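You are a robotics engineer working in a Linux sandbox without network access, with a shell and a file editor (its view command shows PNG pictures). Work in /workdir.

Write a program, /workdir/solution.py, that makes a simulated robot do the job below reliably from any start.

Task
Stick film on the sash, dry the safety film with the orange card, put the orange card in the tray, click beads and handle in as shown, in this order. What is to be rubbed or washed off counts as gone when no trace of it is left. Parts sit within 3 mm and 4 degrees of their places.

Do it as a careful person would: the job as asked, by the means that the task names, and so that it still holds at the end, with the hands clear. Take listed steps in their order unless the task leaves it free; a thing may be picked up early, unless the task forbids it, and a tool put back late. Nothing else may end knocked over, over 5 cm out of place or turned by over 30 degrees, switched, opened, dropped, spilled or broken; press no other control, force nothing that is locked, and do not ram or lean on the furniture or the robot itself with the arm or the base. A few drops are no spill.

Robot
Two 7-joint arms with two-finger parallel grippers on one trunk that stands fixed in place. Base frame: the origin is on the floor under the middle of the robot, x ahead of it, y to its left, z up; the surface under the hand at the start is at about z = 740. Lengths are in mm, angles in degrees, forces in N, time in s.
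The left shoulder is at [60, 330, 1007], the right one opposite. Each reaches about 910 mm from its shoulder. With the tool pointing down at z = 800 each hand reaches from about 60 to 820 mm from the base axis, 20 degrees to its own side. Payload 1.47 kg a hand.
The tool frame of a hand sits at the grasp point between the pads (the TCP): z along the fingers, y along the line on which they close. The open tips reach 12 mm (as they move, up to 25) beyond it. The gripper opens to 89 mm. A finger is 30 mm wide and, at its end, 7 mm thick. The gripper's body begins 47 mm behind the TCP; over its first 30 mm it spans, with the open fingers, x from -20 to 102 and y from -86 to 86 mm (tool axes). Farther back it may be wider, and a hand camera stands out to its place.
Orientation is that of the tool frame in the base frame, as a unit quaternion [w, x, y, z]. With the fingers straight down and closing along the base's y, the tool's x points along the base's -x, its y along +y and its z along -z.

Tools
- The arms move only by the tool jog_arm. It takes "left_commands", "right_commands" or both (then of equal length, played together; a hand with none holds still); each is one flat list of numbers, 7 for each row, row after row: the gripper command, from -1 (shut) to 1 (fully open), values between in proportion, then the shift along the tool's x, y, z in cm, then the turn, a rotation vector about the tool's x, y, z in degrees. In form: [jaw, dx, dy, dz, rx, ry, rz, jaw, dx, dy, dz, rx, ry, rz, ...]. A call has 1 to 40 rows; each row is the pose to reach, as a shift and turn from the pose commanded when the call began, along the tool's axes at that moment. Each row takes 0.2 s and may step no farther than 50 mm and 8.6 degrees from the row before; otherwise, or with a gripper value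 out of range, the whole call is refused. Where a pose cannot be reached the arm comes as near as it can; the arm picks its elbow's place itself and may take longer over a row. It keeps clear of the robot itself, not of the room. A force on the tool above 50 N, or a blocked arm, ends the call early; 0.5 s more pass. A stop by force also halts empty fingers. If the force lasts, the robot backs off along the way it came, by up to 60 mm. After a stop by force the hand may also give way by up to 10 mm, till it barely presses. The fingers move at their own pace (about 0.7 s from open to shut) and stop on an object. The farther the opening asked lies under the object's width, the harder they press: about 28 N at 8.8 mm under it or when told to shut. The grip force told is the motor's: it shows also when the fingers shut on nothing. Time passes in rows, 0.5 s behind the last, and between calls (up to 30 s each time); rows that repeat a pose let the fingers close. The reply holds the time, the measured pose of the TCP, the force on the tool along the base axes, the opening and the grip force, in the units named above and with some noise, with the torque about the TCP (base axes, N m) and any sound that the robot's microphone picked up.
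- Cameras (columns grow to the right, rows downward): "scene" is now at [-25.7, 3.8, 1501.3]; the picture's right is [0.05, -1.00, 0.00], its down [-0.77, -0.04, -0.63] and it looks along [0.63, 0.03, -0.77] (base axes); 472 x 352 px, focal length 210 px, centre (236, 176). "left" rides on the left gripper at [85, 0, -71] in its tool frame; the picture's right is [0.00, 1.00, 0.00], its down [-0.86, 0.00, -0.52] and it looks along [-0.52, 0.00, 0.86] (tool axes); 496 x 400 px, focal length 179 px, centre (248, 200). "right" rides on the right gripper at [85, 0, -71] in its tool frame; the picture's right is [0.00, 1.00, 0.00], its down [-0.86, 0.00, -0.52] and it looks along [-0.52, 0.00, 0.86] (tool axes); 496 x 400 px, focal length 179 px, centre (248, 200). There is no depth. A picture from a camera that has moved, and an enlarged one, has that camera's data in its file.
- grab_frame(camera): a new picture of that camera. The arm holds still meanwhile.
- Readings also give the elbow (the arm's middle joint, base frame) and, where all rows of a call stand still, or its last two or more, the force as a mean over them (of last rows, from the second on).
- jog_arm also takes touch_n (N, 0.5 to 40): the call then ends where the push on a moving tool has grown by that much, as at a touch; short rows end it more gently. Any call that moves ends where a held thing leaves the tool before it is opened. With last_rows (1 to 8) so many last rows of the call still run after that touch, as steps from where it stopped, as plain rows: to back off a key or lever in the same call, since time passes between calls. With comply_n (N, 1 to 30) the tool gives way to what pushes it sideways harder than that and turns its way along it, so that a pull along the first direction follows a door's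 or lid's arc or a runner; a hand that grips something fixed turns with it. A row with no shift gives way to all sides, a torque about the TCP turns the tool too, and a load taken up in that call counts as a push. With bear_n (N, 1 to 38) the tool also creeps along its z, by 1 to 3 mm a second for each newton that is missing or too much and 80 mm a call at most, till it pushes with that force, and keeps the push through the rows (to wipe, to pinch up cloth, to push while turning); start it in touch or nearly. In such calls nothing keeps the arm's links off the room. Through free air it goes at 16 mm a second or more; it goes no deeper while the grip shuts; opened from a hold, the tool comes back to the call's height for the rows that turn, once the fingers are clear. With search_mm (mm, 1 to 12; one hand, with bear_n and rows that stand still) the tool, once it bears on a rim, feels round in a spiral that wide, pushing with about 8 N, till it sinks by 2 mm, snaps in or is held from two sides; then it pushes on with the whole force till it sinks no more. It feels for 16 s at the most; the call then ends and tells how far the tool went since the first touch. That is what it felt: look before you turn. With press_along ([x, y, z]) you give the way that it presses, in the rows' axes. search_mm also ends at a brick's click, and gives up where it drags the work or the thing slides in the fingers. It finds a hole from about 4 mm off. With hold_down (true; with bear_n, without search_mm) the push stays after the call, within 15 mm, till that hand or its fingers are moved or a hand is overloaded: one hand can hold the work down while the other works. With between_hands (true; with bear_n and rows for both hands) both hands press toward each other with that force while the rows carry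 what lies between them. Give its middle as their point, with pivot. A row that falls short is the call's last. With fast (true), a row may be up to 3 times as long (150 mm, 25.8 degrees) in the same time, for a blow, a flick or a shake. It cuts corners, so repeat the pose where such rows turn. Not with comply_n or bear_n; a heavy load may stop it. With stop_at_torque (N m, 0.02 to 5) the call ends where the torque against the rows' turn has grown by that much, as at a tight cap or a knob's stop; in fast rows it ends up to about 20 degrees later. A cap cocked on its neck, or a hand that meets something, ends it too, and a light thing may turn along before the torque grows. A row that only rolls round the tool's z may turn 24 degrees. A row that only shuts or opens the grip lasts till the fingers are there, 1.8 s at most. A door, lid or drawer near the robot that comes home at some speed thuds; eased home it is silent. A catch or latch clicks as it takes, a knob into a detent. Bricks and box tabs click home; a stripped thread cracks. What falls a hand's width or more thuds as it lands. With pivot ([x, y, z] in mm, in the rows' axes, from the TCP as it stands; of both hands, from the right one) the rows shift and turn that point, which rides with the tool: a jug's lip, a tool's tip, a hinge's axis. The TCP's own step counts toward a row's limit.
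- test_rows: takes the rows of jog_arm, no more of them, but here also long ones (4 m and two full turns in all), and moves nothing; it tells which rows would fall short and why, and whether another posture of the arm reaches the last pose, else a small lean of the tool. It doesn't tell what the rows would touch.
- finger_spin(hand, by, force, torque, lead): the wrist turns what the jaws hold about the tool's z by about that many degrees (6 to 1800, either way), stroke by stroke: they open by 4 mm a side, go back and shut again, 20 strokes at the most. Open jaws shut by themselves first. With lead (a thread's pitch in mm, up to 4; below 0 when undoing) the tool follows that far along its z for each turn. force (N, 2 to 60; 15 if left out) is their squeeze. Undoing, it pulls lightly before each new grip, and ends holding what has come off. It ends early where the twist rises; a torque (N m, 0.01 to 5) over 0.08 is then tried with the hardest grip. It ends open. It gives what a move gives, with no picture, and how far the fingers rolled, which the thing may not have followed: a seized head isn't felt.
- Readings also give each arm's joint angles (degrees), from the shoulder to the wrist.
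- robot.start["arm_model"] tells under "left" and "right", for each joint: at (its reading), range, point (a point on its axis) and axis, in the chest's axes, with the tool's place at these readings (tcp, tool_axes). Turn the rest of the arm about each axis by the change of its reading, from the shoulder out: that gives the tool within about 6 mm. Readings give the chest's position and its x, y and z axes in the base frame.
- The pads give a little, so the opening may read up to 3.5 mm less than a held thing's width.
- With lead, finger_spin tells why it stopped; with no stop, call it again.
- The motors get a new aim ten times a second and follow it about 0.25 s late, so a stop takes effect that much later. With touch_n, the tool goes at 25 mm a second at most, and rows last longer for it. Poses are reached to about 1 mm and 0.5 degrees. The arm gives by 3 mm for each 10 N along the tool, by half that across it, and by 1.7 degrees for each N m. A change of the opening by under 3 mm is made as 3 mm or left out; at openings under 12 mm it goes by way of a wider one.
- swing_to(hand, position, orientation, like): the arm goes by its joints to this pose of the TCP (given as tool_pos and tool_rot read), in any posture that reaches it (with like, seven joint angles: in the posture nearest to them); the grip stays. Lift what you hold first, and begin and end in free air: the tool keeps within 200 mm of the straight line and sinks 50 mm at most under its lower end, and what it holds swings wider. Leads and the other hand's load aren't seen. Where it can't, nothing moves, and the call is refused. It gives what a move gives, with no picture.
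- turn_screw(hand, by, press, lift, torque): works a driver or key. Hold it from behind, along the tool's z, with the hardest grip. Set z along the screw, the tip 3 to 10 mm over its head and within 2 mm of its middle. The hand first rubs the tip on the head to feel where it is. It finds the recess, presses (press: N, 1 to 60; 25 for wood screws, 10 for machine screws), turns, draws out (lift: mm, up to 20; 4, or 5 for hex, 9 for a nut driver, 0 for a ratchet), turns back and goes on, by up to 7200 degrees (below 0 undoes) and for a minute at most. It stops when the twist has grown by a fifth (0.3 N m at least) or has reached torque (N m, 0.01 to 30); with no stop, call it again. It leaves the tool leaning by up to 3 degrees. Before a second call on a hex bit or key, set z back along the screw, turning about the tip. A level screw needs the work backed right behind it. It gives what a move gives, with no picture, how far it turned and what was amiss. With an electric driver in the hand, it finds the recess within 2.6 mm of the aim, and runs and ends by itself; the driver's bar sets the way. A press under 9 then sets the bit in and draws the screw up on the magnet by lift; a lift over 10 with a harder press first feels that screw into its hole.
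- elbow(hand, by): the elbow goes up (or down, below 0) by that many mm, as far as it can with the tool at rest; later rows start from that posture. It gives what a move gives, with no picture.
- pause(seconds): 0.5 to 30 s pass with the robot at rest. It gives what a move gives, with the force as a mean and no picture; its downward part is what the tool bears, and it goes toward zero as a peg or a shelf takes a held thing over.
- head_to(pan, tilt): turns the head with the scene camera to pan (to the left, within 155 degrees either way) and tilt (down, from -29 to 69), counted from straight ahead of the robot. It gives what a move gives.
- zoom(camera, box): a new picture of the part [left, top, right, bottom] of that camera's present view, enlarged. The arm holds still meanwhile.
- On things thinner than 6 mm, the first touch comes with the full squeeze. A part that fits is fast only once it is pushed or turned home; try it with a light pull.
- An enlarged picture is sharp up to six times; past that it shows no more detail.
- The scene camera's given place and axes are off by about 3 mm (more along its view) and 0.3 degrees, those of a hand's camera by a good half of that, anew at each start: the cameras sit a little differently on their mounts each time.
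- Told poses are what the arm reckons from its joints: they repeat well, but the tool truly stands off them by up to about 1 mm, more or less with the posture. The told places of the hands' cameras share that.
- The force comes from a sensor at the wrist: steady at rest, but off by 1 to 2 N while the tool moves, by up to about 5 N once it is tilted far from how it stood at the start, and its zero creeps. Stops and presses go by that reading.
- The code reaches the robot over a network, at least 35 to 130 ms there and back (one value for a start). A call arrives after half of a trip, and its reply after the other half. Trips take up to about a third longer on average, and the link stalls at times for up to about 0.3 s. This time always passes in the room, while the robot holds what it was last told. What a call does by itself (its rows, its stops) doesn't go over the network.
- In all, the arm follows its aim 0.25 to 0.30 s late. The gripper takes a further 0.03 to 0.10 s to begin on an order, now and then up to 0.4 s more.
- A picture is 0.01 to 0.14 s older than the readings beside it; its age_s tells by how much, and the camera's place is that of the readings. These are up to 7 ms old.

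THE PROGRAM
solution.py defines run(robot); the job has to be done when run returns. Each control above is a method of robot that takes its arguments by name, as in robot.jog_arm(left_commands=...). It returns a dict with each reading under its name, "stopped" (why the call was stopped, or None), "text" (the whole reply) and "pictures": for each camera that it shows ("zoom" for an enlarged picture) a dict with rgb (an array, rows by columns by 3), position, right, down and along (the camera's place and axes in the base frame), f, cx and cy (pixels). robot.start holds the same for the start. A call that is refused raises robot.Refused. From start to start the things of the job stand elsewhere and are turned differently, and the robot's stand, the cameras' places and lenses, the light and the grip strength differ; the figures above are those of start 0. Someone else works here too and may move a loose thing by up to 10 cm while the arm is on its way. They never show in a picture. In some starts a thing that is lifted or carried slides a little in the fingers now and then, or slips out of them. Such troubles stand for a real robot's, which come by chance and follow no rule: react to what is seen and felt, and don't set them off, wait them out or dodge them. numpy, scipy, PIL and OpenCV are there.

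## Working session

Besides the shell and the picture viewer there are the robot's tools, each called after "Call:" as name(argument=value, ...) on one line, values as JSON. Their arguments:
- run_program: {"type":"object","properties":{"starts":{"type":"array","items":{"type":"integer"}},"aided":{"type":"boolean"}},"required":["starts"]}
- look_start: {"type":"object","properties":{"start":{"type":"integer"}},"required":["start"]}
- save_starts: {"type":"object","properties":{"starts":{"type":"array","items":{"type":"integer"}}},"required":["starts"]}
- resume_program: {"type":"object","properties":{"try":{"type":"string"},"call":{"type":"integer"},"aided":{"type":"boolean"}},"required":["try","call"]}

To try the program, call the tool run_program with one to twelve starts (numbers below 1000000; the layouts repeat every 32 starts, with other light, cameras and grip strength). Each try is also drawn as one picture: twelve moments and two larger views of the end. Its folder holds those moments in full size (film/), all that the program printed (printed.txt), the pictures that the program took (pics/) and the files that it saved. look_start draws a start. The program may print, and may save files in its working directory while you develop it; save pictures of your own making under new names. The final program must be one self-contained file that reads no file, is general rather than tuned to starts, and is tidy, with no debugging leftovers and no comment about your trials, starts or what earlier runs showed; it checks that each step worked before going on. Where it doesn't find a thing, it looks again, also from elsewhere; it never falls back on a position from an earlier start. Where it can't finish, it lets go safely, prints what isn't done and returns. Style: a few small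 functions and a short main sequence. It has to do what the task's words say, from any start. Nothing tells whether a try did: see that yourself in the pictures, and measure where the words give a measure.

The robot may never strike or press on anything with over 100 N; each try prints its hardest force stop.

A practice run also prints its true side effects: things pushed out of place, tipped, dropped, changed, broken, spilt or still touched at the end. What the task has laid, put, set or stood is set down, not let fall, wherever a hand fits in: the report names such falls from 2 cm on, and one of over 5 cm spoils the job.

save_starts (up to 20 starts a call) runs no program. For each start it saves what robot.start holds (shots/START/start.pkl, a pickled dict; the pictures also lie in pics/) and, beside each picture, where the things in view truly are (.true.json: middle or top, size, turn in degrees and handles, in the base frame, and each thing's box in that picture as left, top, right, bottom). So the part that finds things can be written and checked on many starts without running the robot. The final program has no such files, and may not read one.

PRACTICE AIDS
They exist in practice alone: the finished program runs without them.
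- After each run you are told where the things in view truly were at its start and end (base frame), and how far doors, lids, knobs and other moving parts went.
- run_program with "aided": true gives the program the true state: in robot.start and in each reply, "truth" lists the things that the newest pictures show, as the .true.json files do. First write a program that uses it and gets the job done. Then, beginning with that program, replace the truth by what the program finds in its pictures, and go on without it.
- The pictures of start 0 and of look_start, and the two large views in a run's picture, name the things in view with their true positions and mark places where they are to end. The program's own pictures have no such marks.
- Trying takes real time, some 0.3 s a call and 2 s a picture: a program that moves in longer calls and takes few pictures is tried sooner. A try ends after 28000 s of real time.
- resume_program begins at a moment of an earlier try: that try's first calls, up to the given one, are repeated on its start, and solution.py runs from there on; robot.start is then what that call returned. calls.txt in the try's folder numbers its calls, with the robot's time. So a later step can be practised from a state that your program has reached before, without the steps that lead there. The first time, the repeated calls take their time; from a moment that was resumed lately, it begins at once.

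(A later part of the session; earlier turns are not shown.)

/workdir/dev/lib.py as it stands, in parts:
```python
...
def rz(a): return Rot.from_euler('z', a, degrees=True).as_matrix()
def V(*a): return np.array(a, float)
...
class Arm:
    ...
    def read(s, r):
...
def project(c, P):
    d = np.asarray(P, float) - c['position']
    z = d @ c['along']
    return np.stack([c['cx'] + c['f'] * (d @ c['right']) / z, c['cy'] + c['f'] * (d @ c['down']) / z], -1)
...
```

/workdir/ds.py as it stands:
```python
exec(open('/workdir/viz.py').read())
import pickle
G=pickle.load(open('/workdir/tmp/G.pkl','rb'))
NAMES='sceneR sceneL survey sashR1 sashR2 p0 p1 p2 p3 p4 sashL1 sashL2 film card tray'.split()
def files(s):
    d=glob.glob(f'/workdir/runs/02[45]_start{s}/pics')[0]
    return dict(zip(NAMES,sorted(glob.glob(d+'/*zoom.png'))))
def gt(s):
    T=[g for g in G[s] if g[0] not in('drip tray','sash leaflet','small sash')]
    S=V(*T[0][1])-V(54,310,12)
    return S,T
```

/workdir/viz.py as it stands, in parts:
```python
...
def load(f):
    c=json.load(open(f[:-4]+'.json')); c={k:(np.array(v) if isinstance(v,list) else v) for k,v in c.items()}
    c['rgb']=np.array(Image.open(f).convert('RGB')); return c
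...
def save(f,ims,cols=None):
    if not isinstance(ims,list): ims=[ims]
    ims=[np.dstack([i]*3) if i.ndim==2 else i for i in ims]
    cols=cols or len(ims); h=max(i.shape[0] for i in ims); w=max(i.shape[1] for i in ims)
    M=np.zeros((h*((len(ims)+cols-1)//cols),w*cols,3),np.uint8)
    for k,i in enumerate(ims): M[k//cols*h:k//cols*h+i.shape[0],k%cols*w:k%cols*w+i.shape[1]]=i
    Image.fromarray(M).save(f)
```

View /workdir/tmp/m.png

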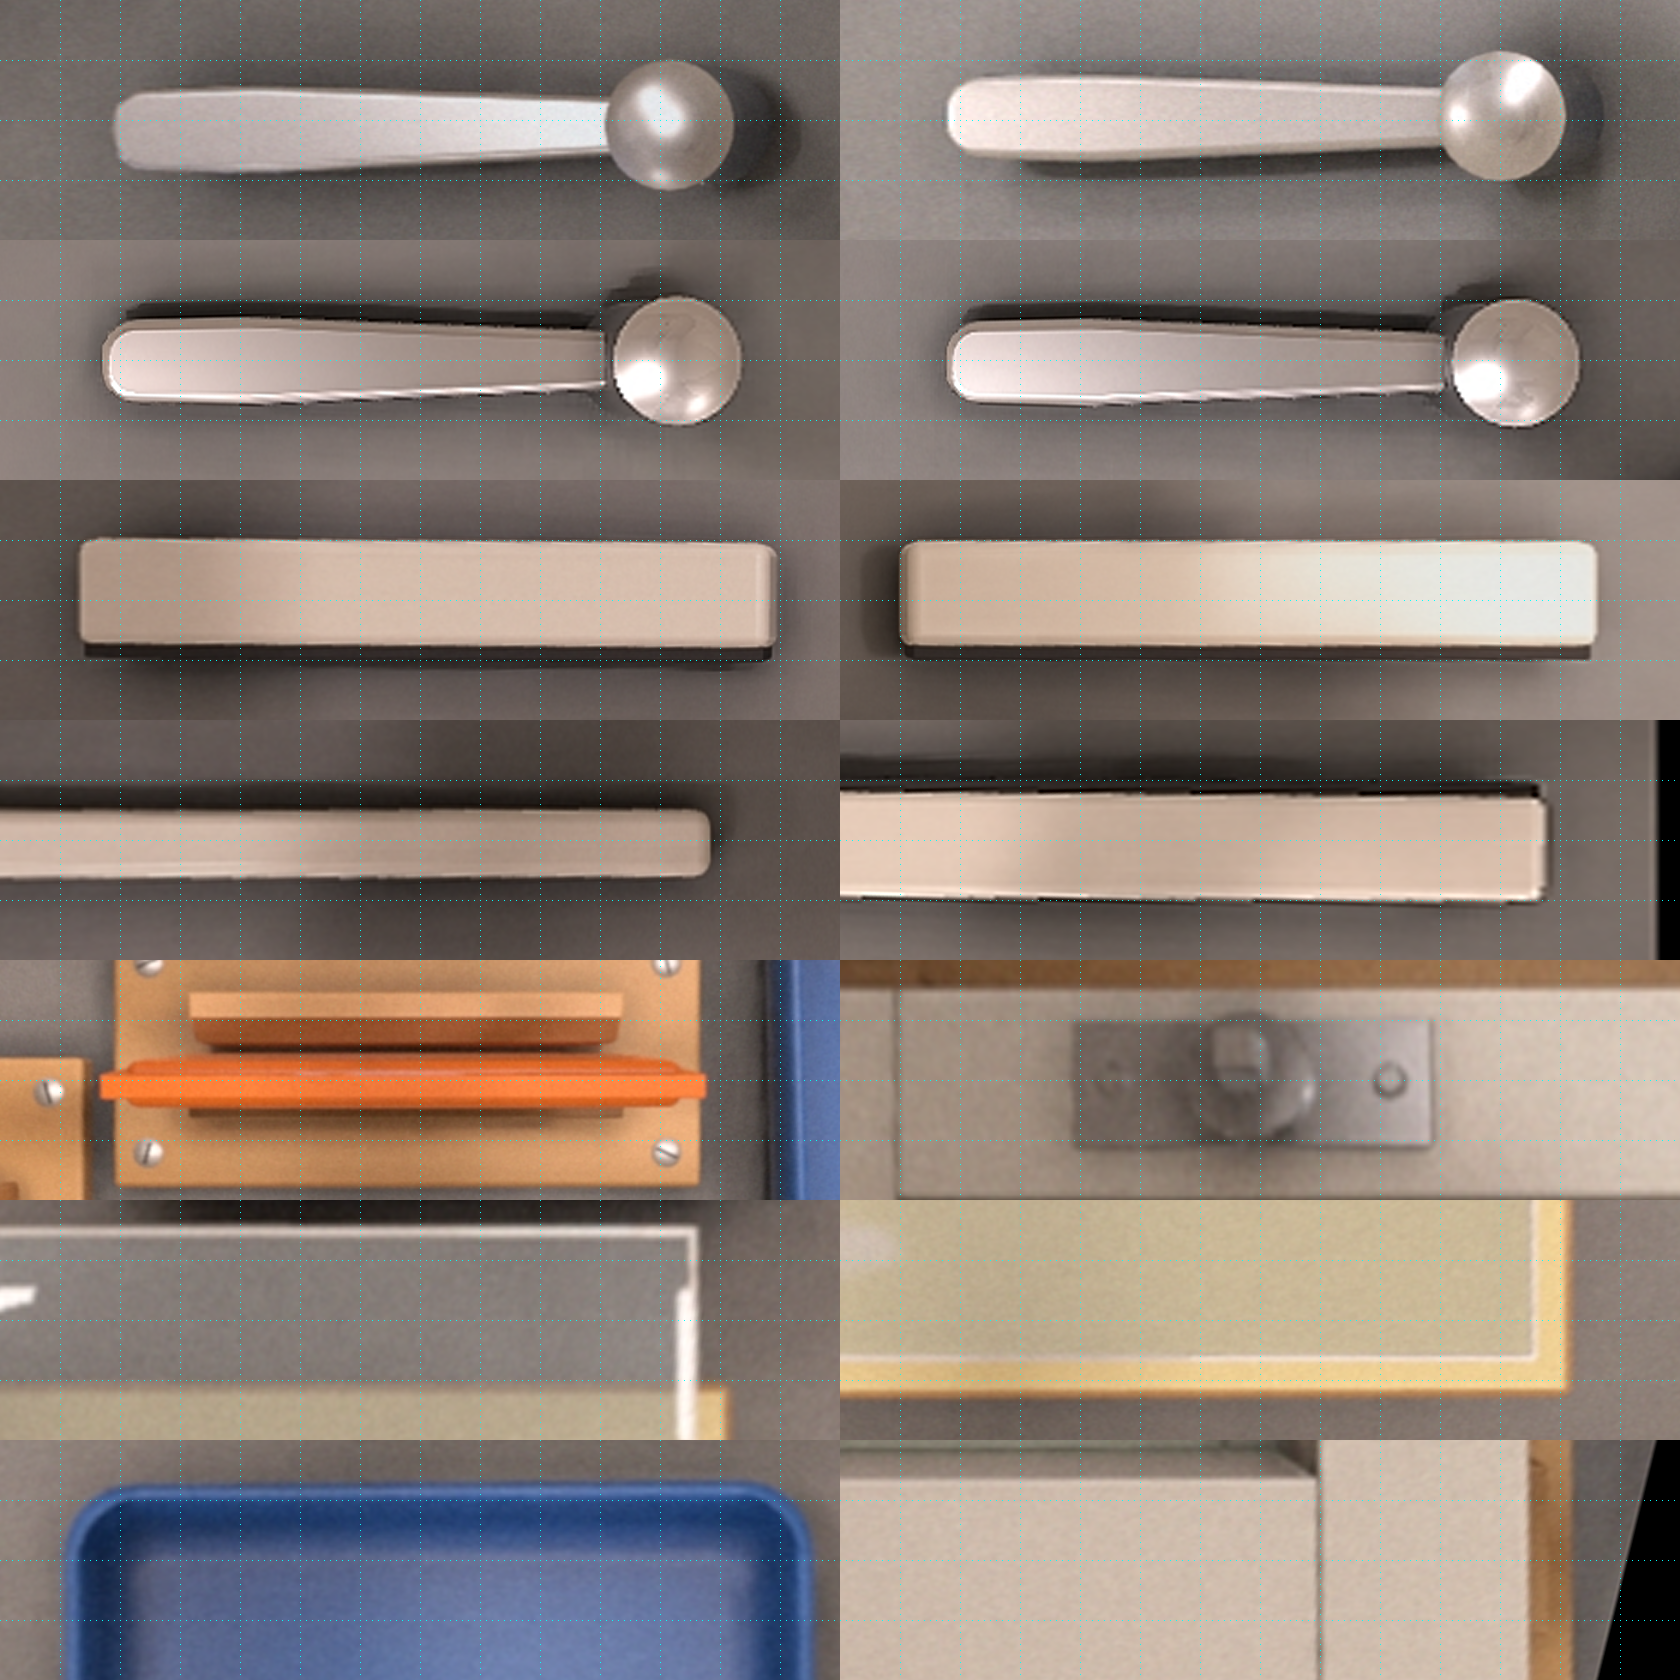

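```bash
cd /workdir; cat > dev/vis.py <<'E'
from scipy.ndimage import gaussian_filter1d
WHITE, BLUE, ORANGE, YELLOW = (0, .3, .7), (-1, 0, 1), (1, 0, -1), (0, 1.5, -1)

class Shape:
    """An outline at height z, as sides of (point, outward normal), brighter inside in `colour`."""
    def __init__(self, sides, z, colour, line=False):
        self.sides = [np.array(s, float) for s in sides]
        self.z, self.colour, self.line = z, np.array(colour, np.float32), line

def edge(a, b, spacing=4):
    a, b = np.array(a, float), np.array(b, float)
    length = np.linalg.norm(b - a)
    t = np.linspace(.12, .88, max(4, int(length / spacing)))[:, None]
    return np.c_[a + t * (b - a), np.tile([b[1] - a[1], a[0] - b[0]] / length, (len(t), 1))]

def rectangle(dx, dy):
    c = [(dx / 2, -dy / 2), (dx / 2, dy / 2), (-dx / 2, dy / 2), (-dx / 2, -dy / 2)]
    return [edge(c[k], c[(k + 1) % 4]) for k in range(4)]

def arc(radius, a, b):
    t = np.radians(np.linspace(a, b, 8))
    return np.c_[radius * np.cos(t), radius * np.sin(t), np.cos(t), np.sin(t)]

FRAME = Shape(rectangle(210, 270), 778, WHITE)
PANE = Shape(rectangle(126, 186), 764, -np.array(WHITE))
LINER = Shape(rectangle(115, 206), 790, YELLOW)
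FILM = Shape(rectangle(134.5, 194.5), 790.3, WHITE, line=True)
CARD = Shape(rectangle(8, 100), 819, ORANGE)
CARD_FACE = Shape(rectangle(32, 100), 800, (1, -1, 0))
TRAY = Shape(rectangle(140, 124), 761, BLUE)
HANDLE = Shape([arc(10.5, -140, -50), arc(10.5, -45, 45), arc(10.5, 50, 140), edge((-95.5, 4), (-95.5, -4)),
                np.r_[edge((-12, 4.4), (-72, 6.8)), edge((-72, 6.8), (-92, 6.2))],
                np.r_[edge((-72, -6.8), (-12, -4.4)), edge((-92, -6.2), (-72, -6.8))]], 753, WHITE)
def lying(L): return Shape(rectangle(L, 17.5), 750, WHITE)
def upright(L): return Shape(rectangle(L, 11), 759, WHITE)

def sample(picture, colour, points):
    image = np.log(picture['rgb'].astype(np.float32) + 12) @ np.array(colour, np.float32)
    uv = (project(picture, points) - .5).astype(np.float32)
    return cv2.remap(image, uv[..., 0], uv[..., 1], cv2.INTER_LINEAR, borderValue=np.nan)

def grid(centre, half, z, step):
    x, y = np.meshgrid(*[np.arange(c - h, c + h, step) for c, h in zip(centre, half)], indexing='ij')
    return np.stack([x, y, np.full(x.shape, z)], -1)

def search(picture, shape, centre, half, yaws, step=2., allowed=None):
    pad = int(max(np.abs(s[:, :2]).sum(1).max() for s in shape.sides) / step) + 2
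    points = grid(centre[:2], np.array(half) + pad * step, shape.z, step / 2)
    flat = cv2.GaussianBlur(sample(picture, shape.colour, points), (7, 7), 1.5)[::2, ::2]
    gx, gy = np.nan_to_num(np.gradient(flat, step))
    size = np.hypot(gx, gy) + .015
    gx, gy = gx / size, gy / size
    points = points[::2, ::2][pad:-pad, pad:-pad]
    n, m = points.shape[:2]
    mask = 1 if allowed is None else allowed(points)
    best = (-1., None)
    for yaw in yaws:
        turn, scores = rz(yaw)[:2, :2].T, []
        for side in shape.sides:
            side = side[::len(side) // 9 + 1]
            shifts = np.rint(side[:, :2] @ turn / step).astype(int) + pad
            normals = (side[:, 2:] @ turn).astype(np.float32)
            scores.append(-sum(a * gx[i:i + n, j:j + m] + b * gy[i:i + n, j:j + m]
                               for (i, j), (a, b) in zip(shifts, normals)) / len(side))
        score = (np.mean(scores, 0) + np.min(scores, 0)) / 2 * mask
        k = np.unravel_index(np.argmax(score), score.shape)
        if score[k] > best[0]:
            best = float(score[k]), V(*points[k][:2], yaw)
    return best

def fit(picture, shape, pose, reaches=(4, 2.5, 1.5), scaled=False):
    pose, scale = np.array(pose, float), 1.
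    model = np.vstack(shape.sides)
    ends = np.cumsum([len(s) for s in shape.sides])[:-1]
    share = np.concatenate([np.full(len(s), len(s) ** -.25) for s in shape.sides])
    for reach in reaches:
        turn = rz(pose[2])[:, :2].T
        arm, normal = model[:, :2] @ turn * scale, model[:, 2:] @ turn
        t = np.arange(-reach - 2, reach + 2.05, .1)
        profile = sample(picture, shape.colour, (arm + V(*pose[:2], shape.z))[:, None] + normal[:, None] * t[:, None])
        response = np.nan_to_num(-10 * gaussian_filter1d(profile, 7 if shape.line else 5, order=1 + shape.line))[:, 20:-20]
        offset, strong = t[20:-20][response.argmax(1)], response.max(1) > (.003 if shape.line else .03)
        A = np.c_[normal[:, :2], np.radians(np.cross(arm, normal)[:, 2]), (arm * normal).sum(1) * scaled]
        miss = np.zeros(len(A))
        for _ in range(6):
            w = share * strong / np.sqrt(1 + (miss * 4 / reach) ** 2)
            d = np.linalg.lstsq(A * w[:, None], offset * w, rcond=1e-6)[0]
            miss = offset - A @ d
        pose, scale = pose + d[:3], scale * (1 + d[3])
    found = [np.mean(s) for s in np.split(strong & (np.abs(miss) < .9), ends)]
    return pose, (np.mean(found) + np.min(found)) / 2, scale
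E
cat > tmp/t_vis.py <<'E'
exec(open('ds.py').read()); exec(open('dev/vis.py').read())
import time
def wrap(a,m=180): return (a+m/2)%m-m/2
for s in range(1,16):
    S,T=gt(s); F=files(s); R=load(F['sceneR']); L=load(F['sceneL']); out='%2d'%s
    t=time.time()
    sc,p=search(R,PANE,(600,-80),(150,200),range(-12,13,3)); out+=' pane %.2f %s'%(sc,(p-V(*S[:2],0)).round())
    sc,p=search(L,LINER,(650,250),(150,200),range(-12,13,3)); out+=' liner %.2f %s'%(sc,(p-V(*T[0][1][:2],0)).round())
    sc,p=search(L,CARD_FACE,(480,200),(150,200),range(-12,13,3)); out+=' card %.2f %s'%(sc,(p-V(*T[1][1][:2],0)).round())
    sc,p=search(L,TRAY,(500,330),(170,250),range(-90,90,3)); out+=' tray %.2f %s'%(sc,(p-V(*T[2][1][:2],T[2][2]+90)).round())
    print(out,'%.1fs'%(time.time()-t))
for s in range(1,16):
    S,T=gt(s); F=files(s); out='%2d'%s
    for k in ('sashR1','sashR2','sashL1','sashL2'):
        p,q,sc=fit(load(F[k]),FRAME,V(*S[:2],0)+V(2,-2,.5),(6,3,1.5),True); out+=' %s %.2f %.4f'%(p-V(*S[:2],0),q,sc)
    print(out)
for s in range(1,16):
    S,T=gt(s); F=files(s); out='%2d'%s
    g=V(*T[0][1][:2],0); p,q,sc=fit(load(F['film']),FILM,g+V(1,-1,.5),scaled=True); out+=' film %s %.2f %.4f'%(p-g,q,sc)
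    p,q,sc=fit(load(F['film']),LINER,g+V(16,-1,.5),scaled=True); out+=' liner %s %.2f %.4f'%(p-g,q,sc)
    g=V(*T[1][1][:2],0); p,q,sc=fit(load(F['card']),CARD,g+V(1,-1,.5)); out+=' card %s %.2f'%(p-g,q)
    g=V(*T[2][1][:2],T[2][2]+90); p,q,sc=fit(load(F['tray']),TRAY,g+V(1,-1,.5),scaled=True); out+=' tray %s %.2f %.3f'%(p-g,q,sc)
    print(out)
E
python3 tmp/t_vis.py
```

```text
 1 pane 0.56 [0. 4. 0.] liner 0.75 [8. 2. 0.] card 0.44 [1. 3. 3.] tray 0.84 [-10.   0.   0.] 0.1s
 2 pane 0.23 [-14.   0.   0.] liner 0.75 [14. -2.  0.] card 0.45 [-9. -3.  0.] tray 0.64 [-17.  -4.  89.] 0.1s
 3 pane 0.42 [-4.  2.  3.] liner 0.76 [12. -4.  0.] card 0.69 [-11.  -5.   0.] tray 0.83 [-8. -5. -1.] 0.1s
 4 pane 0.54 [6. 6. 0.] liner 0.74 [12.  4.  0.] card 0.64 [-9.  3.  0.] tray 0.76 [-6.  0.  1.] 0.1s
 5 pane 0.39 [12.  4.  0.] liner 0.74 [18.  4.  0.] card 0.56 [-5.  1.  0.] tray 0.68 [-1. -2.  2.] 0.1s
 6 pane 0.26 [  0. -10.   0.] liner 0.75 [ 8. -4.  0.] card 0.46 [3. 3. 0.] tray 0.79 [-12.  -7.   0.] 0.1s
 7 pane 0.47 [4. 4. 3.] liner 0.76 [22. -2.  0.] card 0.49 [-3. -3.  0.] tray 0.80 [ 2. -3.  0.] 0.1s
 8 pane 0.45 [16.  6.  0.] liner 0.71 [24.  6.  0.] card 0.46 [15.  7.  0.] tray 0.72 [2. 4. 0.] 0.1s
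 9 pane 0.23 [  4. -12.   0.] liner 0.74 [14. -2.  0.] card 0.46 [ 5. -1.  0.] tray 0.70 [-7. -4.  0.] 0.1s
10 pane 0.38 [-4.  4.  0.] liner 0.76 [18. -2.  0.] card 0.54 [-5. -3.  0.] tray 0.76 [-1. -5.  0.] 0.1s
11 pane 0.44 [-2.  6. -9.] liner 0.75 [18.  2.  0.] card 0.68 [-5. -1.  0.] tray 0.76 [-3. -2.  0.] 0.1s
12 pane 0.43 [6. 0. 0.] liner 0.75 [16. -6.  0.] card 0.52 [-7. -7.  0.] tray 0.71 [-5. -7. -1.] 0.1s
13 pane 0.43 [10.  2.  0.] liner 0.74 [18. -4.  0.] card 0.48 [ 9. -3.  0.] tray 0.76 [-5. -5.  0.] 0.1s
14 pane 0.38 [-2.  8. -9.] liner 0.73 [18.  6.  0.] card 0.44 [11.  9.  0.] tray 0.67 [-2.  5. -1.] 0.1s
15 pane 0.52 [8. 6. 0.] liner 0.74 [16.  0.  0.] card 0.48 [7. 1. 0.] tray 0.62 [-6. -3.  1.] 0.1s
 1 [-0.76  0.77 -0.19] 1.00 1.0023 [ 0.27  0.17 -0.18] 1.00 1.0033 [1.17 0.45 0.21] 1.00 0.9797 [0.31 1.69 0.12] 1.00 0.9815
 2 [ 1.23  1.1  -0.07] 1.00 0.9983 [-0.    0.1  -0.06] 1.00 0.9979 [-0.21 -0.32  0.14] 1.00 0.9965 [ 0.73 -0.29  0.11] 1.00 0.9965
 3 [ 0.98 -1.25  0.13] 1.00 1.0062 [0.05 0.2  0.09] 1.00 1.0073 [-1.95 -3.6   0.02] 1.00 1.0041 [-3.55  0.77  0.02] 1.00 1.0047
 4 [-0.99 -0.1  -0.12] 1.00 1.0003 [-0.82 -1.02 -0.16] 1.00 0.9999 [-2.63  0.53  0.04] 1.00 0.9923 [-1.52  0.86 -0.  ] 1.00 0.9955
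 5 [-0.57  0.91 -0.2 ] 1.00 0.9926 [-1.64  1.11 -0.24] 1.00 0.9943 [-1.5  -0.19  0.08] 1.00 1.0122 [-1.69  2.95  0.08] 1.00 1.0105
 6 [-0.84 -1.37  0.  ] 1.00 0.9935 [ 0.1  -0.83  0.01] 1.00 0.9952 [0.22 2.48 0.24] 1.00 1.0191 [1.83 0.29 0.24] 1.00 1.0178
 7 [-2.34 -0.1  -0.11] 1.00 0.9961 [-0.63 -0.83 -0.08] 1.00 0.9988 [1.65 2.15 0.15] 1.00 1.0095 [2.78 0.38 0.23] 1.00 1.0086
 8 [-1.33 -0.04  0.06] 1.00 0.9963 [-0.36 -1.83  0.07] 1.00 0.9971 [2.77 1.21 0.09] 1.00 0.9973 [ 2.34 -0.37  0.05] 1.00 0.9966
 9 [-0.15 -0.16 -0.03] 1.00 1.0026 [-0.62 -0.43 -0.03] 1.00 1.0027 [-1.62 -2.34  0.11] 1.00 1.0071 [-3.32  1.15  0.11] 1.00 1.0066
10 [-2.37  0.12 -0.07] 1.00 0.9823 [-0.81 -2.69 -0.06] 1.00 0.9836 [-2.2   2.18  0.03] 1.00 0.9989 [ 0.76  2.01 -0.  ] 1.00 0.9998
11 [-0.88  0.77  0.05] 1.00 1.0028 [-0.12 -0.29 -0.02] 1.00 1.0022 [-0.66  0.24 -0.01] 1.00 1.0155 [-0.42  1.48  0.02] 1.00 1.0133
12 [1.39 0.62 0.1 ] 1.00 0.9998 [0.55 1.67 0.09] 1.00 0.9991 [ 2.55 -3.07  0.08] 1.00 1.0120 [ 0.17 -3.53  0.11] 1.00 1.0108
13 [ 1.34  0.49 -0.14] 1.00 0.9901 [-0.7  -0.44 -0.11] 1.00 0.9915 [-0.57  0.87 -0.04] 1.00 0.9918 [ 0.51  0.42 -0.05] 1.00 0.9926
14 [-0.32  0.1   0.19] 1.00 0.9855 [2.45 1.17 0.16] 1.00 0.9873 [0.34 1.44 0.16] 1.00 0.9914 [1.82 2.83 0.18] 1.00 0.9911
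15 [ 0.6  -0.59 -0.04] 1.00 1.0139 [-0.42  1.93 -0.02] 1.00 1.0144 [ 1.82 -0.68  0.22] 1.00 0.9976 [ 0.48 -1.94  0.2 ] 1.00 0.9992
 1 film [ 2.97 -1.73  0.4 ] 0.91 1.0115 liner [16.52  0.46  0.21] 0.99 0.9907 card [3.1  0.14 0.2 ] 0.47 tray [1.01 0.52 0.24] 1.00 0.987
 2 film [ 1.77 -2.59  0.36] 0.90 1.0304 liner [15.62 -0.4   0.21] 0.93 1.0097 card [ 2.01 -1.25  0.02] 0.66 tray [-0.62 -0.92  0.27] 1.00 1.003
 3 film [ 0.46 -0.69 -0.23] 0.73 1.0370 liner [14.53 -2.91  0.1 ] 1.00 1.0163 card [ 0.34 -2.68  0.12] 0.53 tray [-1.98 -3.45  0.31] 1.00 1.008
 4 film [ 0.47 -1.98  0.18] 0.87 1.0248 liner [14.43  0.11  0.09] 1.00 1.0030 card [ 0.53  0.56 -0.02] 0.66 tray [-1.75 -0.06  0.44] 1.00 0.999
 5 film [-1.53 -0.13  0.12] 0.98 1.0236 liner [14.89 -0.17  0.19] 0.96 1.0262 card [ 0.8  -0.34 -0.03] 0.53 tray [-1.8  -0.16  0.46] 0.98 1.018
 6 film [-0.24 -1.73  0.26] 0.36 1.0285 liner [16.26  2.55  0.36] 0.99 1.0308 card [2.49 0.28 0.22] 0.34 tray [-1.06  2.07 -0.22] 0.98 1.021
 7 film [ 0.63 -1.98  0.22] 0.36 1.0204 liner [16.88  2.38  0.28] 0.88 1.0238 card [3.33 0.77 0.19] 0.68 tray [0.62 1.66 0.44] 1.00 1.015
 8 film [2.64 0.8  0.06] 0.73 1.0073 liner [18.62  0.91  0.2 ] 0.96 1.0092 card [5.04 0.76 0.01] 0.81 tray [1.84 0.59 0.22] 1.00 1.003
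 9 film [-1.38 -2.22  0.12] 1.00 1.0190 liner [15.09 -2.25  0.16] 1.00 1.0212 card [ 1.3  -2.48  0.09] 0.63 tray [-1.79 -2.83 -0.4 ] 1.00 1.013
10 film [ 0.31 -0.59  0.27] 0.91 1.0346 liner [14.3   1.64  0.05] 0.99 1.0122 card [ 0.56  1.25 -0.18] 0.66 tray [-1.26  1.38  0.03] 1.00 1.007
11 film [-0.43  0.27  0.03] 0.98 1.0262 liner [15.84  0.24  0.1 ] 0.94 1.0298 card [ 2.   -1.33 -0.09] 0.34 tray [-0.8   0.05  0.19] 1.00 1.020
12 film [ 2.89 -2.69  0.08] 0.96 1.0210 liner [19.21 -2.8   0.19] 0.96 1.0246 card [ 1.73 -2.06  6.69] 0.49 tray [ 3.7  -1.49 -0.3 ] 1.00 1.016
13 film [ 1.33 -1.31  0.18] 0.96 1.0254 liner [15.19  0.78  0.1 ] 1.00 1.0033 card [ 1.86  0.79 -0.13] 0.69 tray [-1.6   0.93 -0.05] 0.93 0.998
14 film [ 1.95 -0.59  0.41] 0.87 1.0238 liner [15.75  1.63  0.25] 0.96 1.0035 card [ 2.18  0.86 -0.01] 0.66 tray [-0.05  1.41  0.29] 0.90 0.997
15 film [ 1.65 -0.34  0.23] 0.98 1.0076 liner [17.69 -0.39  0.27] 0.98 1.0116 card [ 4.14 -0.85  0.17] 0.84 tray [ 1.81 -0.88  0.09] 0.96 1.005
```

```bash
cd /workdir; sed -i 's/rectangle(134.5, 194.5)/rectangle(136, 196.5)/; s/rectangle(115, 206)/rectangle(116, 208)/' dev/vis.py; cat > tmp/t_cal.py <<'E'
exec(open('ds.py').read()); exec(open('dev/vis.py').read())
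def Rtool(c):
    A=np.c_[V(0,1,0),V(-.857,0,-.515),V(-.515,0,.857)]
    return np.c_[c['right'],c['down'],c['along']]@A.T
def calib(pics,S):
    A=[];b=[];ys=[]
    for c in pics:
        p,q,sc=fit(c,FRAME,V(*S[:2],0),(6,3,1.5),True); R=Rtool(c); h=c['position'][2]-778
        A.append(np.c_[np.eye(3)[:,:2],-R]); b+=[p[0],p[1],h*(1-1/sc)]; ys.append(p[2])
    x=np.linalg.lstsq(np.vstack(A),np.array(b),rcond=None)[0]
    return V(*x[:2],np.mean(ys)),x[2:]
def fix(c,e): c=dict(c); c['position']=c['position']+Rtool(c)@e; return c
if __name__=='__main__':
  for s in range(1,16):
    S,T=gt(s); F=files(s); out='%2d'%s
    pr,er=calib([load(F['sashR1']),load(F['sashR2'])],S); pl,el=calib([load(F['sashL1']),load(F['sashL2'])],S)
    out+=' R %s L %s'%((pr-V(*S[:2],0)).round(1),(pl-V(*S[:2],0)).round(1))
    c=fix(load(F['film']),el); g=V(*T[0][1][:2],0)
    p,q,sc=fit(c,LINER,g+V(16,0,0),scaled=True); out+=' liner %s %.3f'%((p-g).round(1),sc)
    p,q,sc=fit(c,FILM,p-V(16,0,0),(1.5,1),scaled=True); out+=' film %s %.2f %.3f'%((p-g).round(1),q,sc)
    c=fix(load(F['card']),el); g=V(*T[1][1][:2],0); p,q,sc=fit(c,CARD,g+V(1,-1,.5)); out+=' card %s %.2f'%((p-g).round(1),q)
    print(out)
E
python3 tmp/t_cal.py
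```

```text
 1 R [ 0.1  1.  -0.2] L [1.4 1.5 0.2] liner [17.2  1.5  0.2] 1.003 film [1.  1.5 0.1] 0.94 0.998 card [3.3 1.1 0.2] 0.97
 2 R [ 1.1 -0.  -0.1] L [ 0.3 -0.8  0.1] liner [16.2 -0.8  0.2] 1.004 film [ 0.1 -0.8  0.2] 0.98 0.999 card [ 2.5 -2.1 -0. ] 0.66
 3 R [-0.2 -1.   0.1] L [-0.6 -0.6  0. ] liner [15.9  0.1  0.1] 1.002 film [-0.4  0.2  0. ] 0.93 0.997 card [1.7 0.  0.1] 0.84
 4 R [-0.4 -0.5 -0.1] L [-1.9  0.1  0. ] liner [15.2 -0.3  0.1] 1.001 film [-1.1 -0.2  0.1] 1.00 0.997 card [1.3 0.1 0. ] 0.84
 5 R [-1.2  0.5 -0.2] L [-0.   1.5  0.1] liner [16.2  1.5  0.2] 1.004 film [-0.   1.6  0.1] 0.98 1.000 card [2.3 0.8 0. ] 0.66
 6 R [-0.7 -0.6  0. ] L [-0.1  0.6  0.2] liner [15.6  0.6  0.3] 1.000 film [-0.6  0.6  0.3] 0.98 0.996 card [ 2.1 -0.3  0.2] 0.66
 7 R [-1.1  0.4 -0.1] L [1.3 0.7 0.2] liner [16.4  0.9  0.3] 1.004 film [0.3 0.9 0.2] 0.98 1.000 card [ 3.  -0.   0.2] 0.37
 8 R [ 0.  -0.4  0.1] L [1.8 0.6 0.1] liner [17.7  0.3  0.2] 1.003 film [1.6 0.4 0.1] 1.00 0.999 card [ 4.1 -0.1 -0. ] 0.81
 9 R [-0.2 -0.5 -0. ] L [-0.7  0.2  0.1] liner [15.9  0.4  0.2] 1.004 film [-0.5  0.4  0.1] 1.00 1.001 card [ 2.2 -0.1  0.1] 0.82
10 R [-0.2 -0.5 -0.1] L [-0.8  0.6  0. ] liner [15.7  0.1  0.1] 1.003 film [-0.5  0.1 -0. ] 1.00 1.000 card [ 2.  -0.3 -0.2] 0.66
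11 R [0.  0.6 0. ] L [0.1 0.7 0. ] liner [16.4  0.7  0.1] 1.003 film [0.3 0.8 0. ] 1.00 0.999 card [ 2.7  0.2 -0.1] 0.84
12 R [0.4 0.7 0.1] L [ 1.1 -2.1  0.1] liner [17.6 -1.8  0.2] 1.002 film [ 1.5 -1.7  0.1] 0.98 0.997 card [ 3.8 -1.  -0. ] 0.81
13 R [ 0.8 -1.  -0.1] L [-0.3  0.1 -0. ] liner [15.6  0.1  0.1] 1.003 film [-0.6  0.2 -0. ] 0.96 0.999 card [ 2.2 -0.4 -0.1] 0.84
14 R [0.5 2.  0.2] L [1.8 1.4 0.2] liner [17.4  1.6  0.2] 1.004 film [1.2 1.6 0.2] 1.00 0.999 card [3.6 0.4 0. ] 0.81
15 R [-1.2  0.2 -0. ] L [ 0.5 -0.6  0.2] liner [16.5 -0.3  0.3] 1.004 film [ 0.4 -0.3  0.2] 0.96 0.999 card [ 2.9 -0.9  0.2] 1.00
```

```bash
cd /workdir; cat > tmp/t_vis.py <<'E'
exec(open('ds.py').read()); exec(open('dev/vis.py').read())
import time
def wrap(a,m=180): return (a+m/2)%m-m/2
opts=[FRAME,Shape(rectangle(140,200),778,-np.array(WHITE)),Shape(rectangle(131,198),772,(-1.5,1,-.5)),Shape(rectangle(260,320),750,ORANGE)]
for s in range(1,16):
    S,T=gt(s); F=files(s); R=load(F['sceneR']); R=load(F['sceneR'][:-12]+'005_scene.png') if 0 else R; out='%2d'%s
    C=load(sorted(glob.glob(F['sceneR'][:-12]+'*scene.png'))[1])
    for o in opts:
        sc,p=search(C,o,(600,-80),(150,200),range(-12,13,3),step=3); out+=' | %.2f %s'%(sc,(p-V(*S[:2],0)).round())
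    print(out)
def bar(L): return Shape(rectangle(L+2,19),748,WHITE)
for view in ('sceneR','survey'):
  for s in range(1,16):
    S,T=gt(s); F=files(s); R=load(F[view]); out='%2d'%s; t=time.time()
    for name,shape,yaws,n in (('long',bar(199),np.arange(0,180,2),3),('short',bar(116),np.arange(0,180,3),3),('handle',HANDLE,np.arange(0,360,4),2)):
        seen=[]
        def allowed(P):
            m=(np.abs(P[...,0]-S[0])>130)|(np.abs(P[...,1]-S[1])>160)
            for q in seen: m&=np.hypot(P[...,0]-q[0],P[...,1]-q[1])>30
            return m
        out+=' | '
        for k in range(n):
            sc,p=search(R,shape,S+V(40,-240,0),(270,340),yaws,allowed=allowed); seen.append(p)
            d=min(np.linalg.norm(V(*t_[1][:2])+(42.5*rz(t_[2])[:2,0] if name=='handle' else 0)-p[:2]) for t_ in T if name in t_[0])
            out+=' %.2f/%3.0f'%(sc,d)
    print(out,'%.1fs'%(time.time()-t))
E
python3 tmp/t_vis.py
```

```text
 1 | 0.82 [-5.  3.  0.] | 0.81 [-8.  3.  0.] | 0.81 [-2.  3.  0.] | 0.40 [-44.   3.   0.]
 2 | 0.83 [ 1. -1.  0.] | 0.76 [ 1. -1.  0.] | 0.55 [ 4. -1.  0.] | 0.35 [-8. -4.  3.]
 3 | 0.80 [-6. -4.  0.] | 0.79 [-3. -4.  0.] | 0.76 [ 3. -7.  0.] | 0.38 [-12.  -7.   0.]
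 4 | 0.81 [-2.  7.  0.] | 0.82 [-2.  4.  0.] | 0.78 [4. 4. 0.] | 0.39 [-8.  4.  0.]
 5 | 0.81 [3. 4. 0.] | 0.74 [3. 4. 0.] | 0.73 [9. 1. 0.] | 0.35 [-3.  4.  0.]
 6 | 0.86 [-8. -1.  0.] | 0.80 [-8. -1.  0.] | 0.71 [ 1. -1.  0.] | 0.45 [1. 2. 0.]
 7 | 0.81 [ 6. -3.  0.] | 0.82 [ 6. -3.  0.] | 0.76 [12. -3.  0.] | 0.37 [ 0. -6.  0.]
 8 | 0.83 [8. 6. 0.] | 0.79 [8. 6. 0.] | 0.75 [14.  3.  0.] | 0.38 [2. 3. 0.]
 9 | 0.77 [-4. -4.  0.] | 0.78 [-4. -1.  0.] | 0.75 [ 2. -1.  0.] | 0.38 [-7. -4.  0.]
10 | 0.81 [ 4. -1.  0.] | 0.81 [ 1. -1.  0.] | 0.71 [ 7. -4.  0.] | 0.36 [-5.  2.  0.]
11 | 0.80 [3. 3. 0.] | 0.78 [3. 0. 0.] | 0.75 [9. 0. 0.] | 0.36 [-3.  3.  0.]
12 | 0.81 [-2. -5.  0.] | 0.77 [ 1. -5.  0.] | 0.71 [ 4. -5.  0.] | 0.36 [-8. -8.  0.]
13 | 0.80 [-1. -4.  0.] | 0.81 [ 2. -4.  0.] | 0.76 [ 8. -4.  0.] | 0.39 [-4. -4.  0.]
14 | 0.82 [1. 6. 0.] | 0.77 [4. 6. 0.] | 0.73 [7. 3. 0.] | 0.40 [-5.  3.  0.]
15 | 0.80 [-1. -1.  0.] | 0.79 [ 2. -1.  0.] | 0.71 [ 5. -4.  0.] | 0.36 [-4. -4.  0.]
 1 |  0.76/  4 0.50/104 0.39/  3 |  0.80/  8 0.79/  8 0.46/354 |  0.51/250 0.51/457 1.7s
 2 |  0.78/  5 0.75/  2 0.49/335 |  0.84/  4 0.53/  6 0.46/508 |  0.54/  6 0.52/356 1.7s
 3 |  0.79/  5 0.76/  8 0.58/ 97 |  0.78/  6 0.77/  8 0.42/314 |  0.58/  5 0.54/272 1.6s
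 4 |  0.84/  5 0.80/  5 0.40/153 |  0.78/  4 0.76/  4 0.53/348 |  0.53/208 0.52/248 1.6s
 5 |  0.84/  5 0.80/  8 0.38/257 |  0.83/  6 0.78/  5 0.49/353 |  0.62/  5 0.57/ 88 1.5s
 6 |  0.72/  7 0.69/  4 0.31/210 |  0.69/  4 0.65/  3 0.54/225 |  0.77/  5 0.49/560 1.5s
 7 |  0.78/ 12 0.74/ 10 0.57/120 |  0.76/  9 0.72/  9 0.42/416 |  0.54/  8 0.50/309 1.5s
 8 |  0.80/  9 0.74/  9 0.38/ 85 |  0.84/  9 0.77/  7 0.56/236 |  0.51/326 0.49/169 1.7s
 9 |  0.79/  2 0.71/  8 0.55/ 77 |  0.71/  2 0.69/  3 0.51/183 |  0.63/  5 0.52/317 1.7s
10 |  0.84/  2 0.78/  2 0.52/248 |  0.78/  5 0.77/  4 0.49/211 |  0.53/430 0.51/ 77 1.7s
11 |  0.79/  7 0.72/  8 0.34/129 |  0.80/  5 0.76/  5 0.54/309 |  0.63/  4 0.55/ 81 1.6s
12 |  0.79/  4 0.76/  8 0.42/247 |  0.77/  7 0.58/  6 0.45/423 |  0.53/340 0.52/178 1.6s
13 |  0.83/  6 0.61/232 0.54/ 14 |  0.85/  4 0.80/  7 0.54/363 |  0.53/343 0.52/ 81 1.6s
14 |  0.75/  6 0.72/  7 0.39/ 60 |  0.85/  6 0.82/  5 0.48/261 |  0.57/277 0.48/107 1.6s
15 |  0.80/  1 0.77/  3 0.59/198 |  0.84/  4 0.75/  4 0.53/179 |  0.55/328 0.51/336 1.8s
 1 |  0.82/  3 0.60/  0 0.51/108 |  0.84/  4 0.74/  5 0.35/141 |  0.73/  2 0.53/ 84 1.9s
 2 |  0.83/  2 0.82/  2 0.45/331 |  0.73/  4 0.62/  0 0.38/256 |  0.76/  1 0.54/358 1.6s
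 3 |  0.82/  3 0.79/  4 0.59/ 92 |  0.87/  1 0.82/  0 0.40/155 |  0.81/  2 0.60/ 85 1.9s
 4 |  0.84/  1 0.67/  2 0.57/155 |  0.76/  4 0.69/  2 0.34/182 |  0.80/  2 0.53/372 1.8s
 5 |  0.74/  6 0.31/159 0.30/167 |  0.78/  2 0.71/  1 0.39/122 |  0.77/  1 0.51/128 2.0s
 6 |  0.84/  2 0.77/  1 0.27/129 |  0.82/  3 0.79/  1 0.36/ 78 |  0.66/  3 0.52/229 1.7s
 7 |  0.84/  2 0.84/  2 0.56/138 |  0.82/  5 0.80/  4 0.38/127 |  0.57/148 0.56/224 1.9s
 8 |  0.75/  2 0.73/  4 0.30/ 92 |  0.84/  3 0.83/  4 0.35/251 |  0.74/  4 0.55/324 1.8s
 9 |  0.84/  2 0.80/  3 0.48/ 73 |  0.84/  1 0.79/  1 0.39/185 |  0.80/  0 0.54/323 1.8s
10 |  0.83/  3 0.80/  2 0.46/243 |  0.82/  4 0.80/  4 0.36/131 |  0.76/  4 0.51/ 75 1.6s
11 |  0.81/  2 0.81/  2 0.32/199 |  0.85/  1 0.81/  1 0.41/136 |  0.76/  0 0.56/108 1.5s
12 |  0.81/  2 0.35/ 87 0.30/108 |  0.74/  1 0.59/  2 0.35/ 81 |  0.75/  1 0.59/265 1.4s
13 |  0.52/148 0.32/149 0.29/187 |  0.74/  1 0.64/  1 0.35/311 |  0.81/  0 0.52/ 71 1.4s
14 |  0.80/  4 0.75/  1 0.41/ 67 |  0.78/  1 0.73/  1 0.35/248 |  0.78/  1 0.59/185 1.6s
15 |  0.87/  3 0.80/  3 0.46/195 |  0.82/  1 0.78/  3 0.39/131 |  0.84/  1 0.53/ 83 1.7s
```

```bash
cd /workdir; cat > tmp/t_hov.py <<'E'
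__name__='x'
exec(open('tmp/t_cal.py').read())
import time
def wrap(a,m=180): return (a+m/2)%m-m/2
for s in range(1,16):
    S,T=gt(s); F=files(s); out='%2d'%s
    pr,er=calib([load(F['sashR1']),load(F['sashR2'])],S)
    for k in range(5):
        n,c,yaw,tilt=T[3+k]; pic=fix(load(F['p%d'%k]),er); yaw+=90*('short' in n); g=V(*c[:2],yaw)
        if k==4: g[:2]+=42.5*rz(yaw)[:2,0]; shapes=[HANDLE]
        else: L=199 if 'long' in n else 116; shapes=[lying(L),upright(L)]
        res=[]
        for sh in shapes:
            sc,p=search(pic,sh,g+V(5,-4,0),(20,20),np.arange(-8,8.1,1)+yaw+.4,step=1)
            p,q,_=fit(pic,sh,p,(2.5,1.5)); res.append((q,sc,p))
        b=max(res,key=lambda r:r[0]); d=b[2]-g; d[:2]=d[:2]@rz(yaw)[:2,:2]
        out+=' |%s%s %s'%('U' if tilt==0 and k<4 else ' ',' '.join('%.2f/%.2f'%r[:2] for r in res),d.round(1))
    print(out)
E
python3 tmp/t_hov.py
```

```text
 1 | 1.00/0.90 0.25/0.19 [ 0.4 -0.5 -0.4] | 0.53/0.92 0.12/0.12 [ 1.7  1.4 -0.4] |U0.15/0.18 1.00/0.89 [-0.6 -0.4  0.1] | 0.84/0.93 0.19/0.13 [ 1.4  1.6 -0.4] | 0.42/0.73 [-0.1  0.1 -0.4]
 2 | 0.84/0.94 0.25/0.22 [-0.2  0.3 -0.4] | 1.00/0.90 0.21/0.26 [-1.8  1.3 -0.2] | 1.00/0.91 0.25/0.21 [-0.5  0.  -0.1] | 1.00/0.92 0.08/0.18 [ 1.   2.4 -0.5] | 1.00/0.91 [ 0.3  1.1 -0.1]
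 3 | 1.00/0.91 0.25/0.34 [-0.8 -1.3  0.1] | 1.00/0.92 0.16/0.23 [1.3 1.4 0.5] | 0.25/0.86 0.19/0.25 [-1.7 -0.4  0.6] | 1.00/0.92 0.15/0.40 [-1.7  1.8  0.6] | 0.39/0.68 [-1.2 -0.6  0.6]
 4 | 1.00/0.91 0.25/0.28 [-1.5 -0.2 -0.4] | 1.00/0.92 0.05/0.18 [-2.1  1.6 -0.1] | 1.00/0.88 0.25/0.19 [-1.8 -0.8 -0.1] | 1.00/0.93 0.16/0.20 [-0.7  2.  -0.1] | 1.00/0.91 [ 1.8  0.2 -0.3]
 5 | 1.00/0.92 0.15/0.26 [ 1.7 -2.7 -0.3] | 1.00/0.92 0.18/0.21 [ 1.  -0.6 -0.7] | 1.00/0.91 0.29/0.44 [-0.6 -2.2  0.1] | 1.00/0.92 0.22/0.25 [ 0.9  0.8 -0.5] | 1.00/0.88 [ 1.1 -1.6 -0.1]
 6 | 1.00/0.94 0.15/0.24 [ 0.1 -0.8  0.5] | 1.00/0.89 0.25/0.20 [-0.9  2.2 -0.1] | 1.00/0.91 0.15/0.24 [-0.2 -1.1  0.1] | 1.00/0.91 0.09/0.18 [1.4 0.6 0.3] | 0.41/0.64 [-0.3 -0.9  0.6]
 7 | 1.00/0.94 0.40/0.65 [ 0.9 -1.9  0.3] | 0.53/0.93 0.22/0.23 [ 0.6 -0.  -0.5] | 1.00/0.91 0.25/0.24 [ 0.8  0.2 -0.1] | 1.00/0.93 0.15/0.23 [0.6 2.3 0.2] | 0.41/0.18 [ 3.9 -0.4 -0.2]
 8 | 1.00/0.90 0.25/0.25 [ 0.  -0.6 -0.4] | 1.00/0.91 0.12/0.34 [-0.9  1.7  0.1] | 0.50/0.91 0.15/0.32 [ 0.4 -1.8 -0.4] | 1.00/0.93 0.12/0.17 [ 0.1  1.  -0. ] | 0.77/0.79 [ 0.   0.4 -0.8]
 9 | 0.66/0.88 0.15/0.23 [ 1.5 -3.1  0.1] | 0.53/0.92 0.12/0.15 [-0.1  0.5 -0.1] | 0.38/0.42 0.25/0.27 [ 3.2  0.2 -0.4] | 0.50/0.92 0.18/0.31 [1.4 1.8 0.4] | 0.97/0.90 [2.3 0.  0.3]
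10 | 1.00/0.92 0.25/0.26 [-0.  -0.5  0.1] | 1.00/0.93 0.25/0.32 [ 0.8  0.7 -0.1] | 1.00/0.92 0.15/0.48 [ 0.5 -0.4  0.3] | 1.00/0.93 0.29/0.26 [-0.5  2.5 -0.1] | 0.42/0.69 [-1.9  0.6 -0.5]
11 | 1.00/0.91 0.15/0.31 [-0.5 -1.3 -0. ] | 1.00/0.93 0.25/0.25 [-1.1  1.  -0.5] | 1.00/0.90 0.15/0.29 [-0.3 -0.2 -0.2] | 1.00/0.93 0.12/0.13 [0.9 1.5 0.4] | 0.40/0.69 [-0.6  0.6  0.2]
12 | 1.00/0.90 0.25/0.29 [-0.  -1.6  0.2] | 1.00/0.93 0.22/0.16 [-0.5  0.3  0.6] | 1.00/0.91 0.08/0.24 [ 0.8 -0.7  0.4] | 1.00/0.92 0.05/0.18 [-1.   1.3  0.1] | 1.00/0.90 [ 0.6 -0.6 -0.1]
13 |U0.12/0.08 1.00/0.88 [-0.2  1.  -0.4] | 1.00/0.91 0.07/0.13 [-0.3  2.  -0.5] | 0.31/0.74 0.25/0.26 [-2.5 -0.5 -0.4] | 1.00/0.92 0.18/0.29 [-0.5  2.1 -0.3] | 0.85/0.92 [ 1.   1.1 -0.3]
14 | 1.00/0.92 0.19/0.27 [-0.2 -2.1  0.6] | 1.00/0.94 0.22/0.20 [0.2 0.5 0. ] | 0.84/0.93 0.29/0.36 [-2.  -1.3  0.5] | 1.00/0.92 0.16/0.16 [2.  1.  0.2] | 0.84/0.86 [-0.9 -0.5  0.2]
15 | 1.00/0.94 0.15/0.27 [-0.1 -2.5  0.2] | 1.00/0.94 0.12/0.21 [ 0.1 -0.4  0.2] | 0.81/0.85 0.25/0.35 [ 0.9 -1.4  0.3] | 0.84/0.90 0.22/0.28 [-4.6 -1.4 -0. ] | 1.00/0.90 [ 0.8 -1.1 -0.5]
```

```bash
cd /workdir; python3 - <<'E'
exec(open('/workdir/ds.py').read())
save('/workdir/tmp/m.png',[load(files(s)[k])['rgb'] for s,k in ((7,'p4'),(9,'p2'),(3,'p2'),(13,'p2'),(15,'p3'),(9,'p1'))],3)
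E
```

```text
(no output)
```

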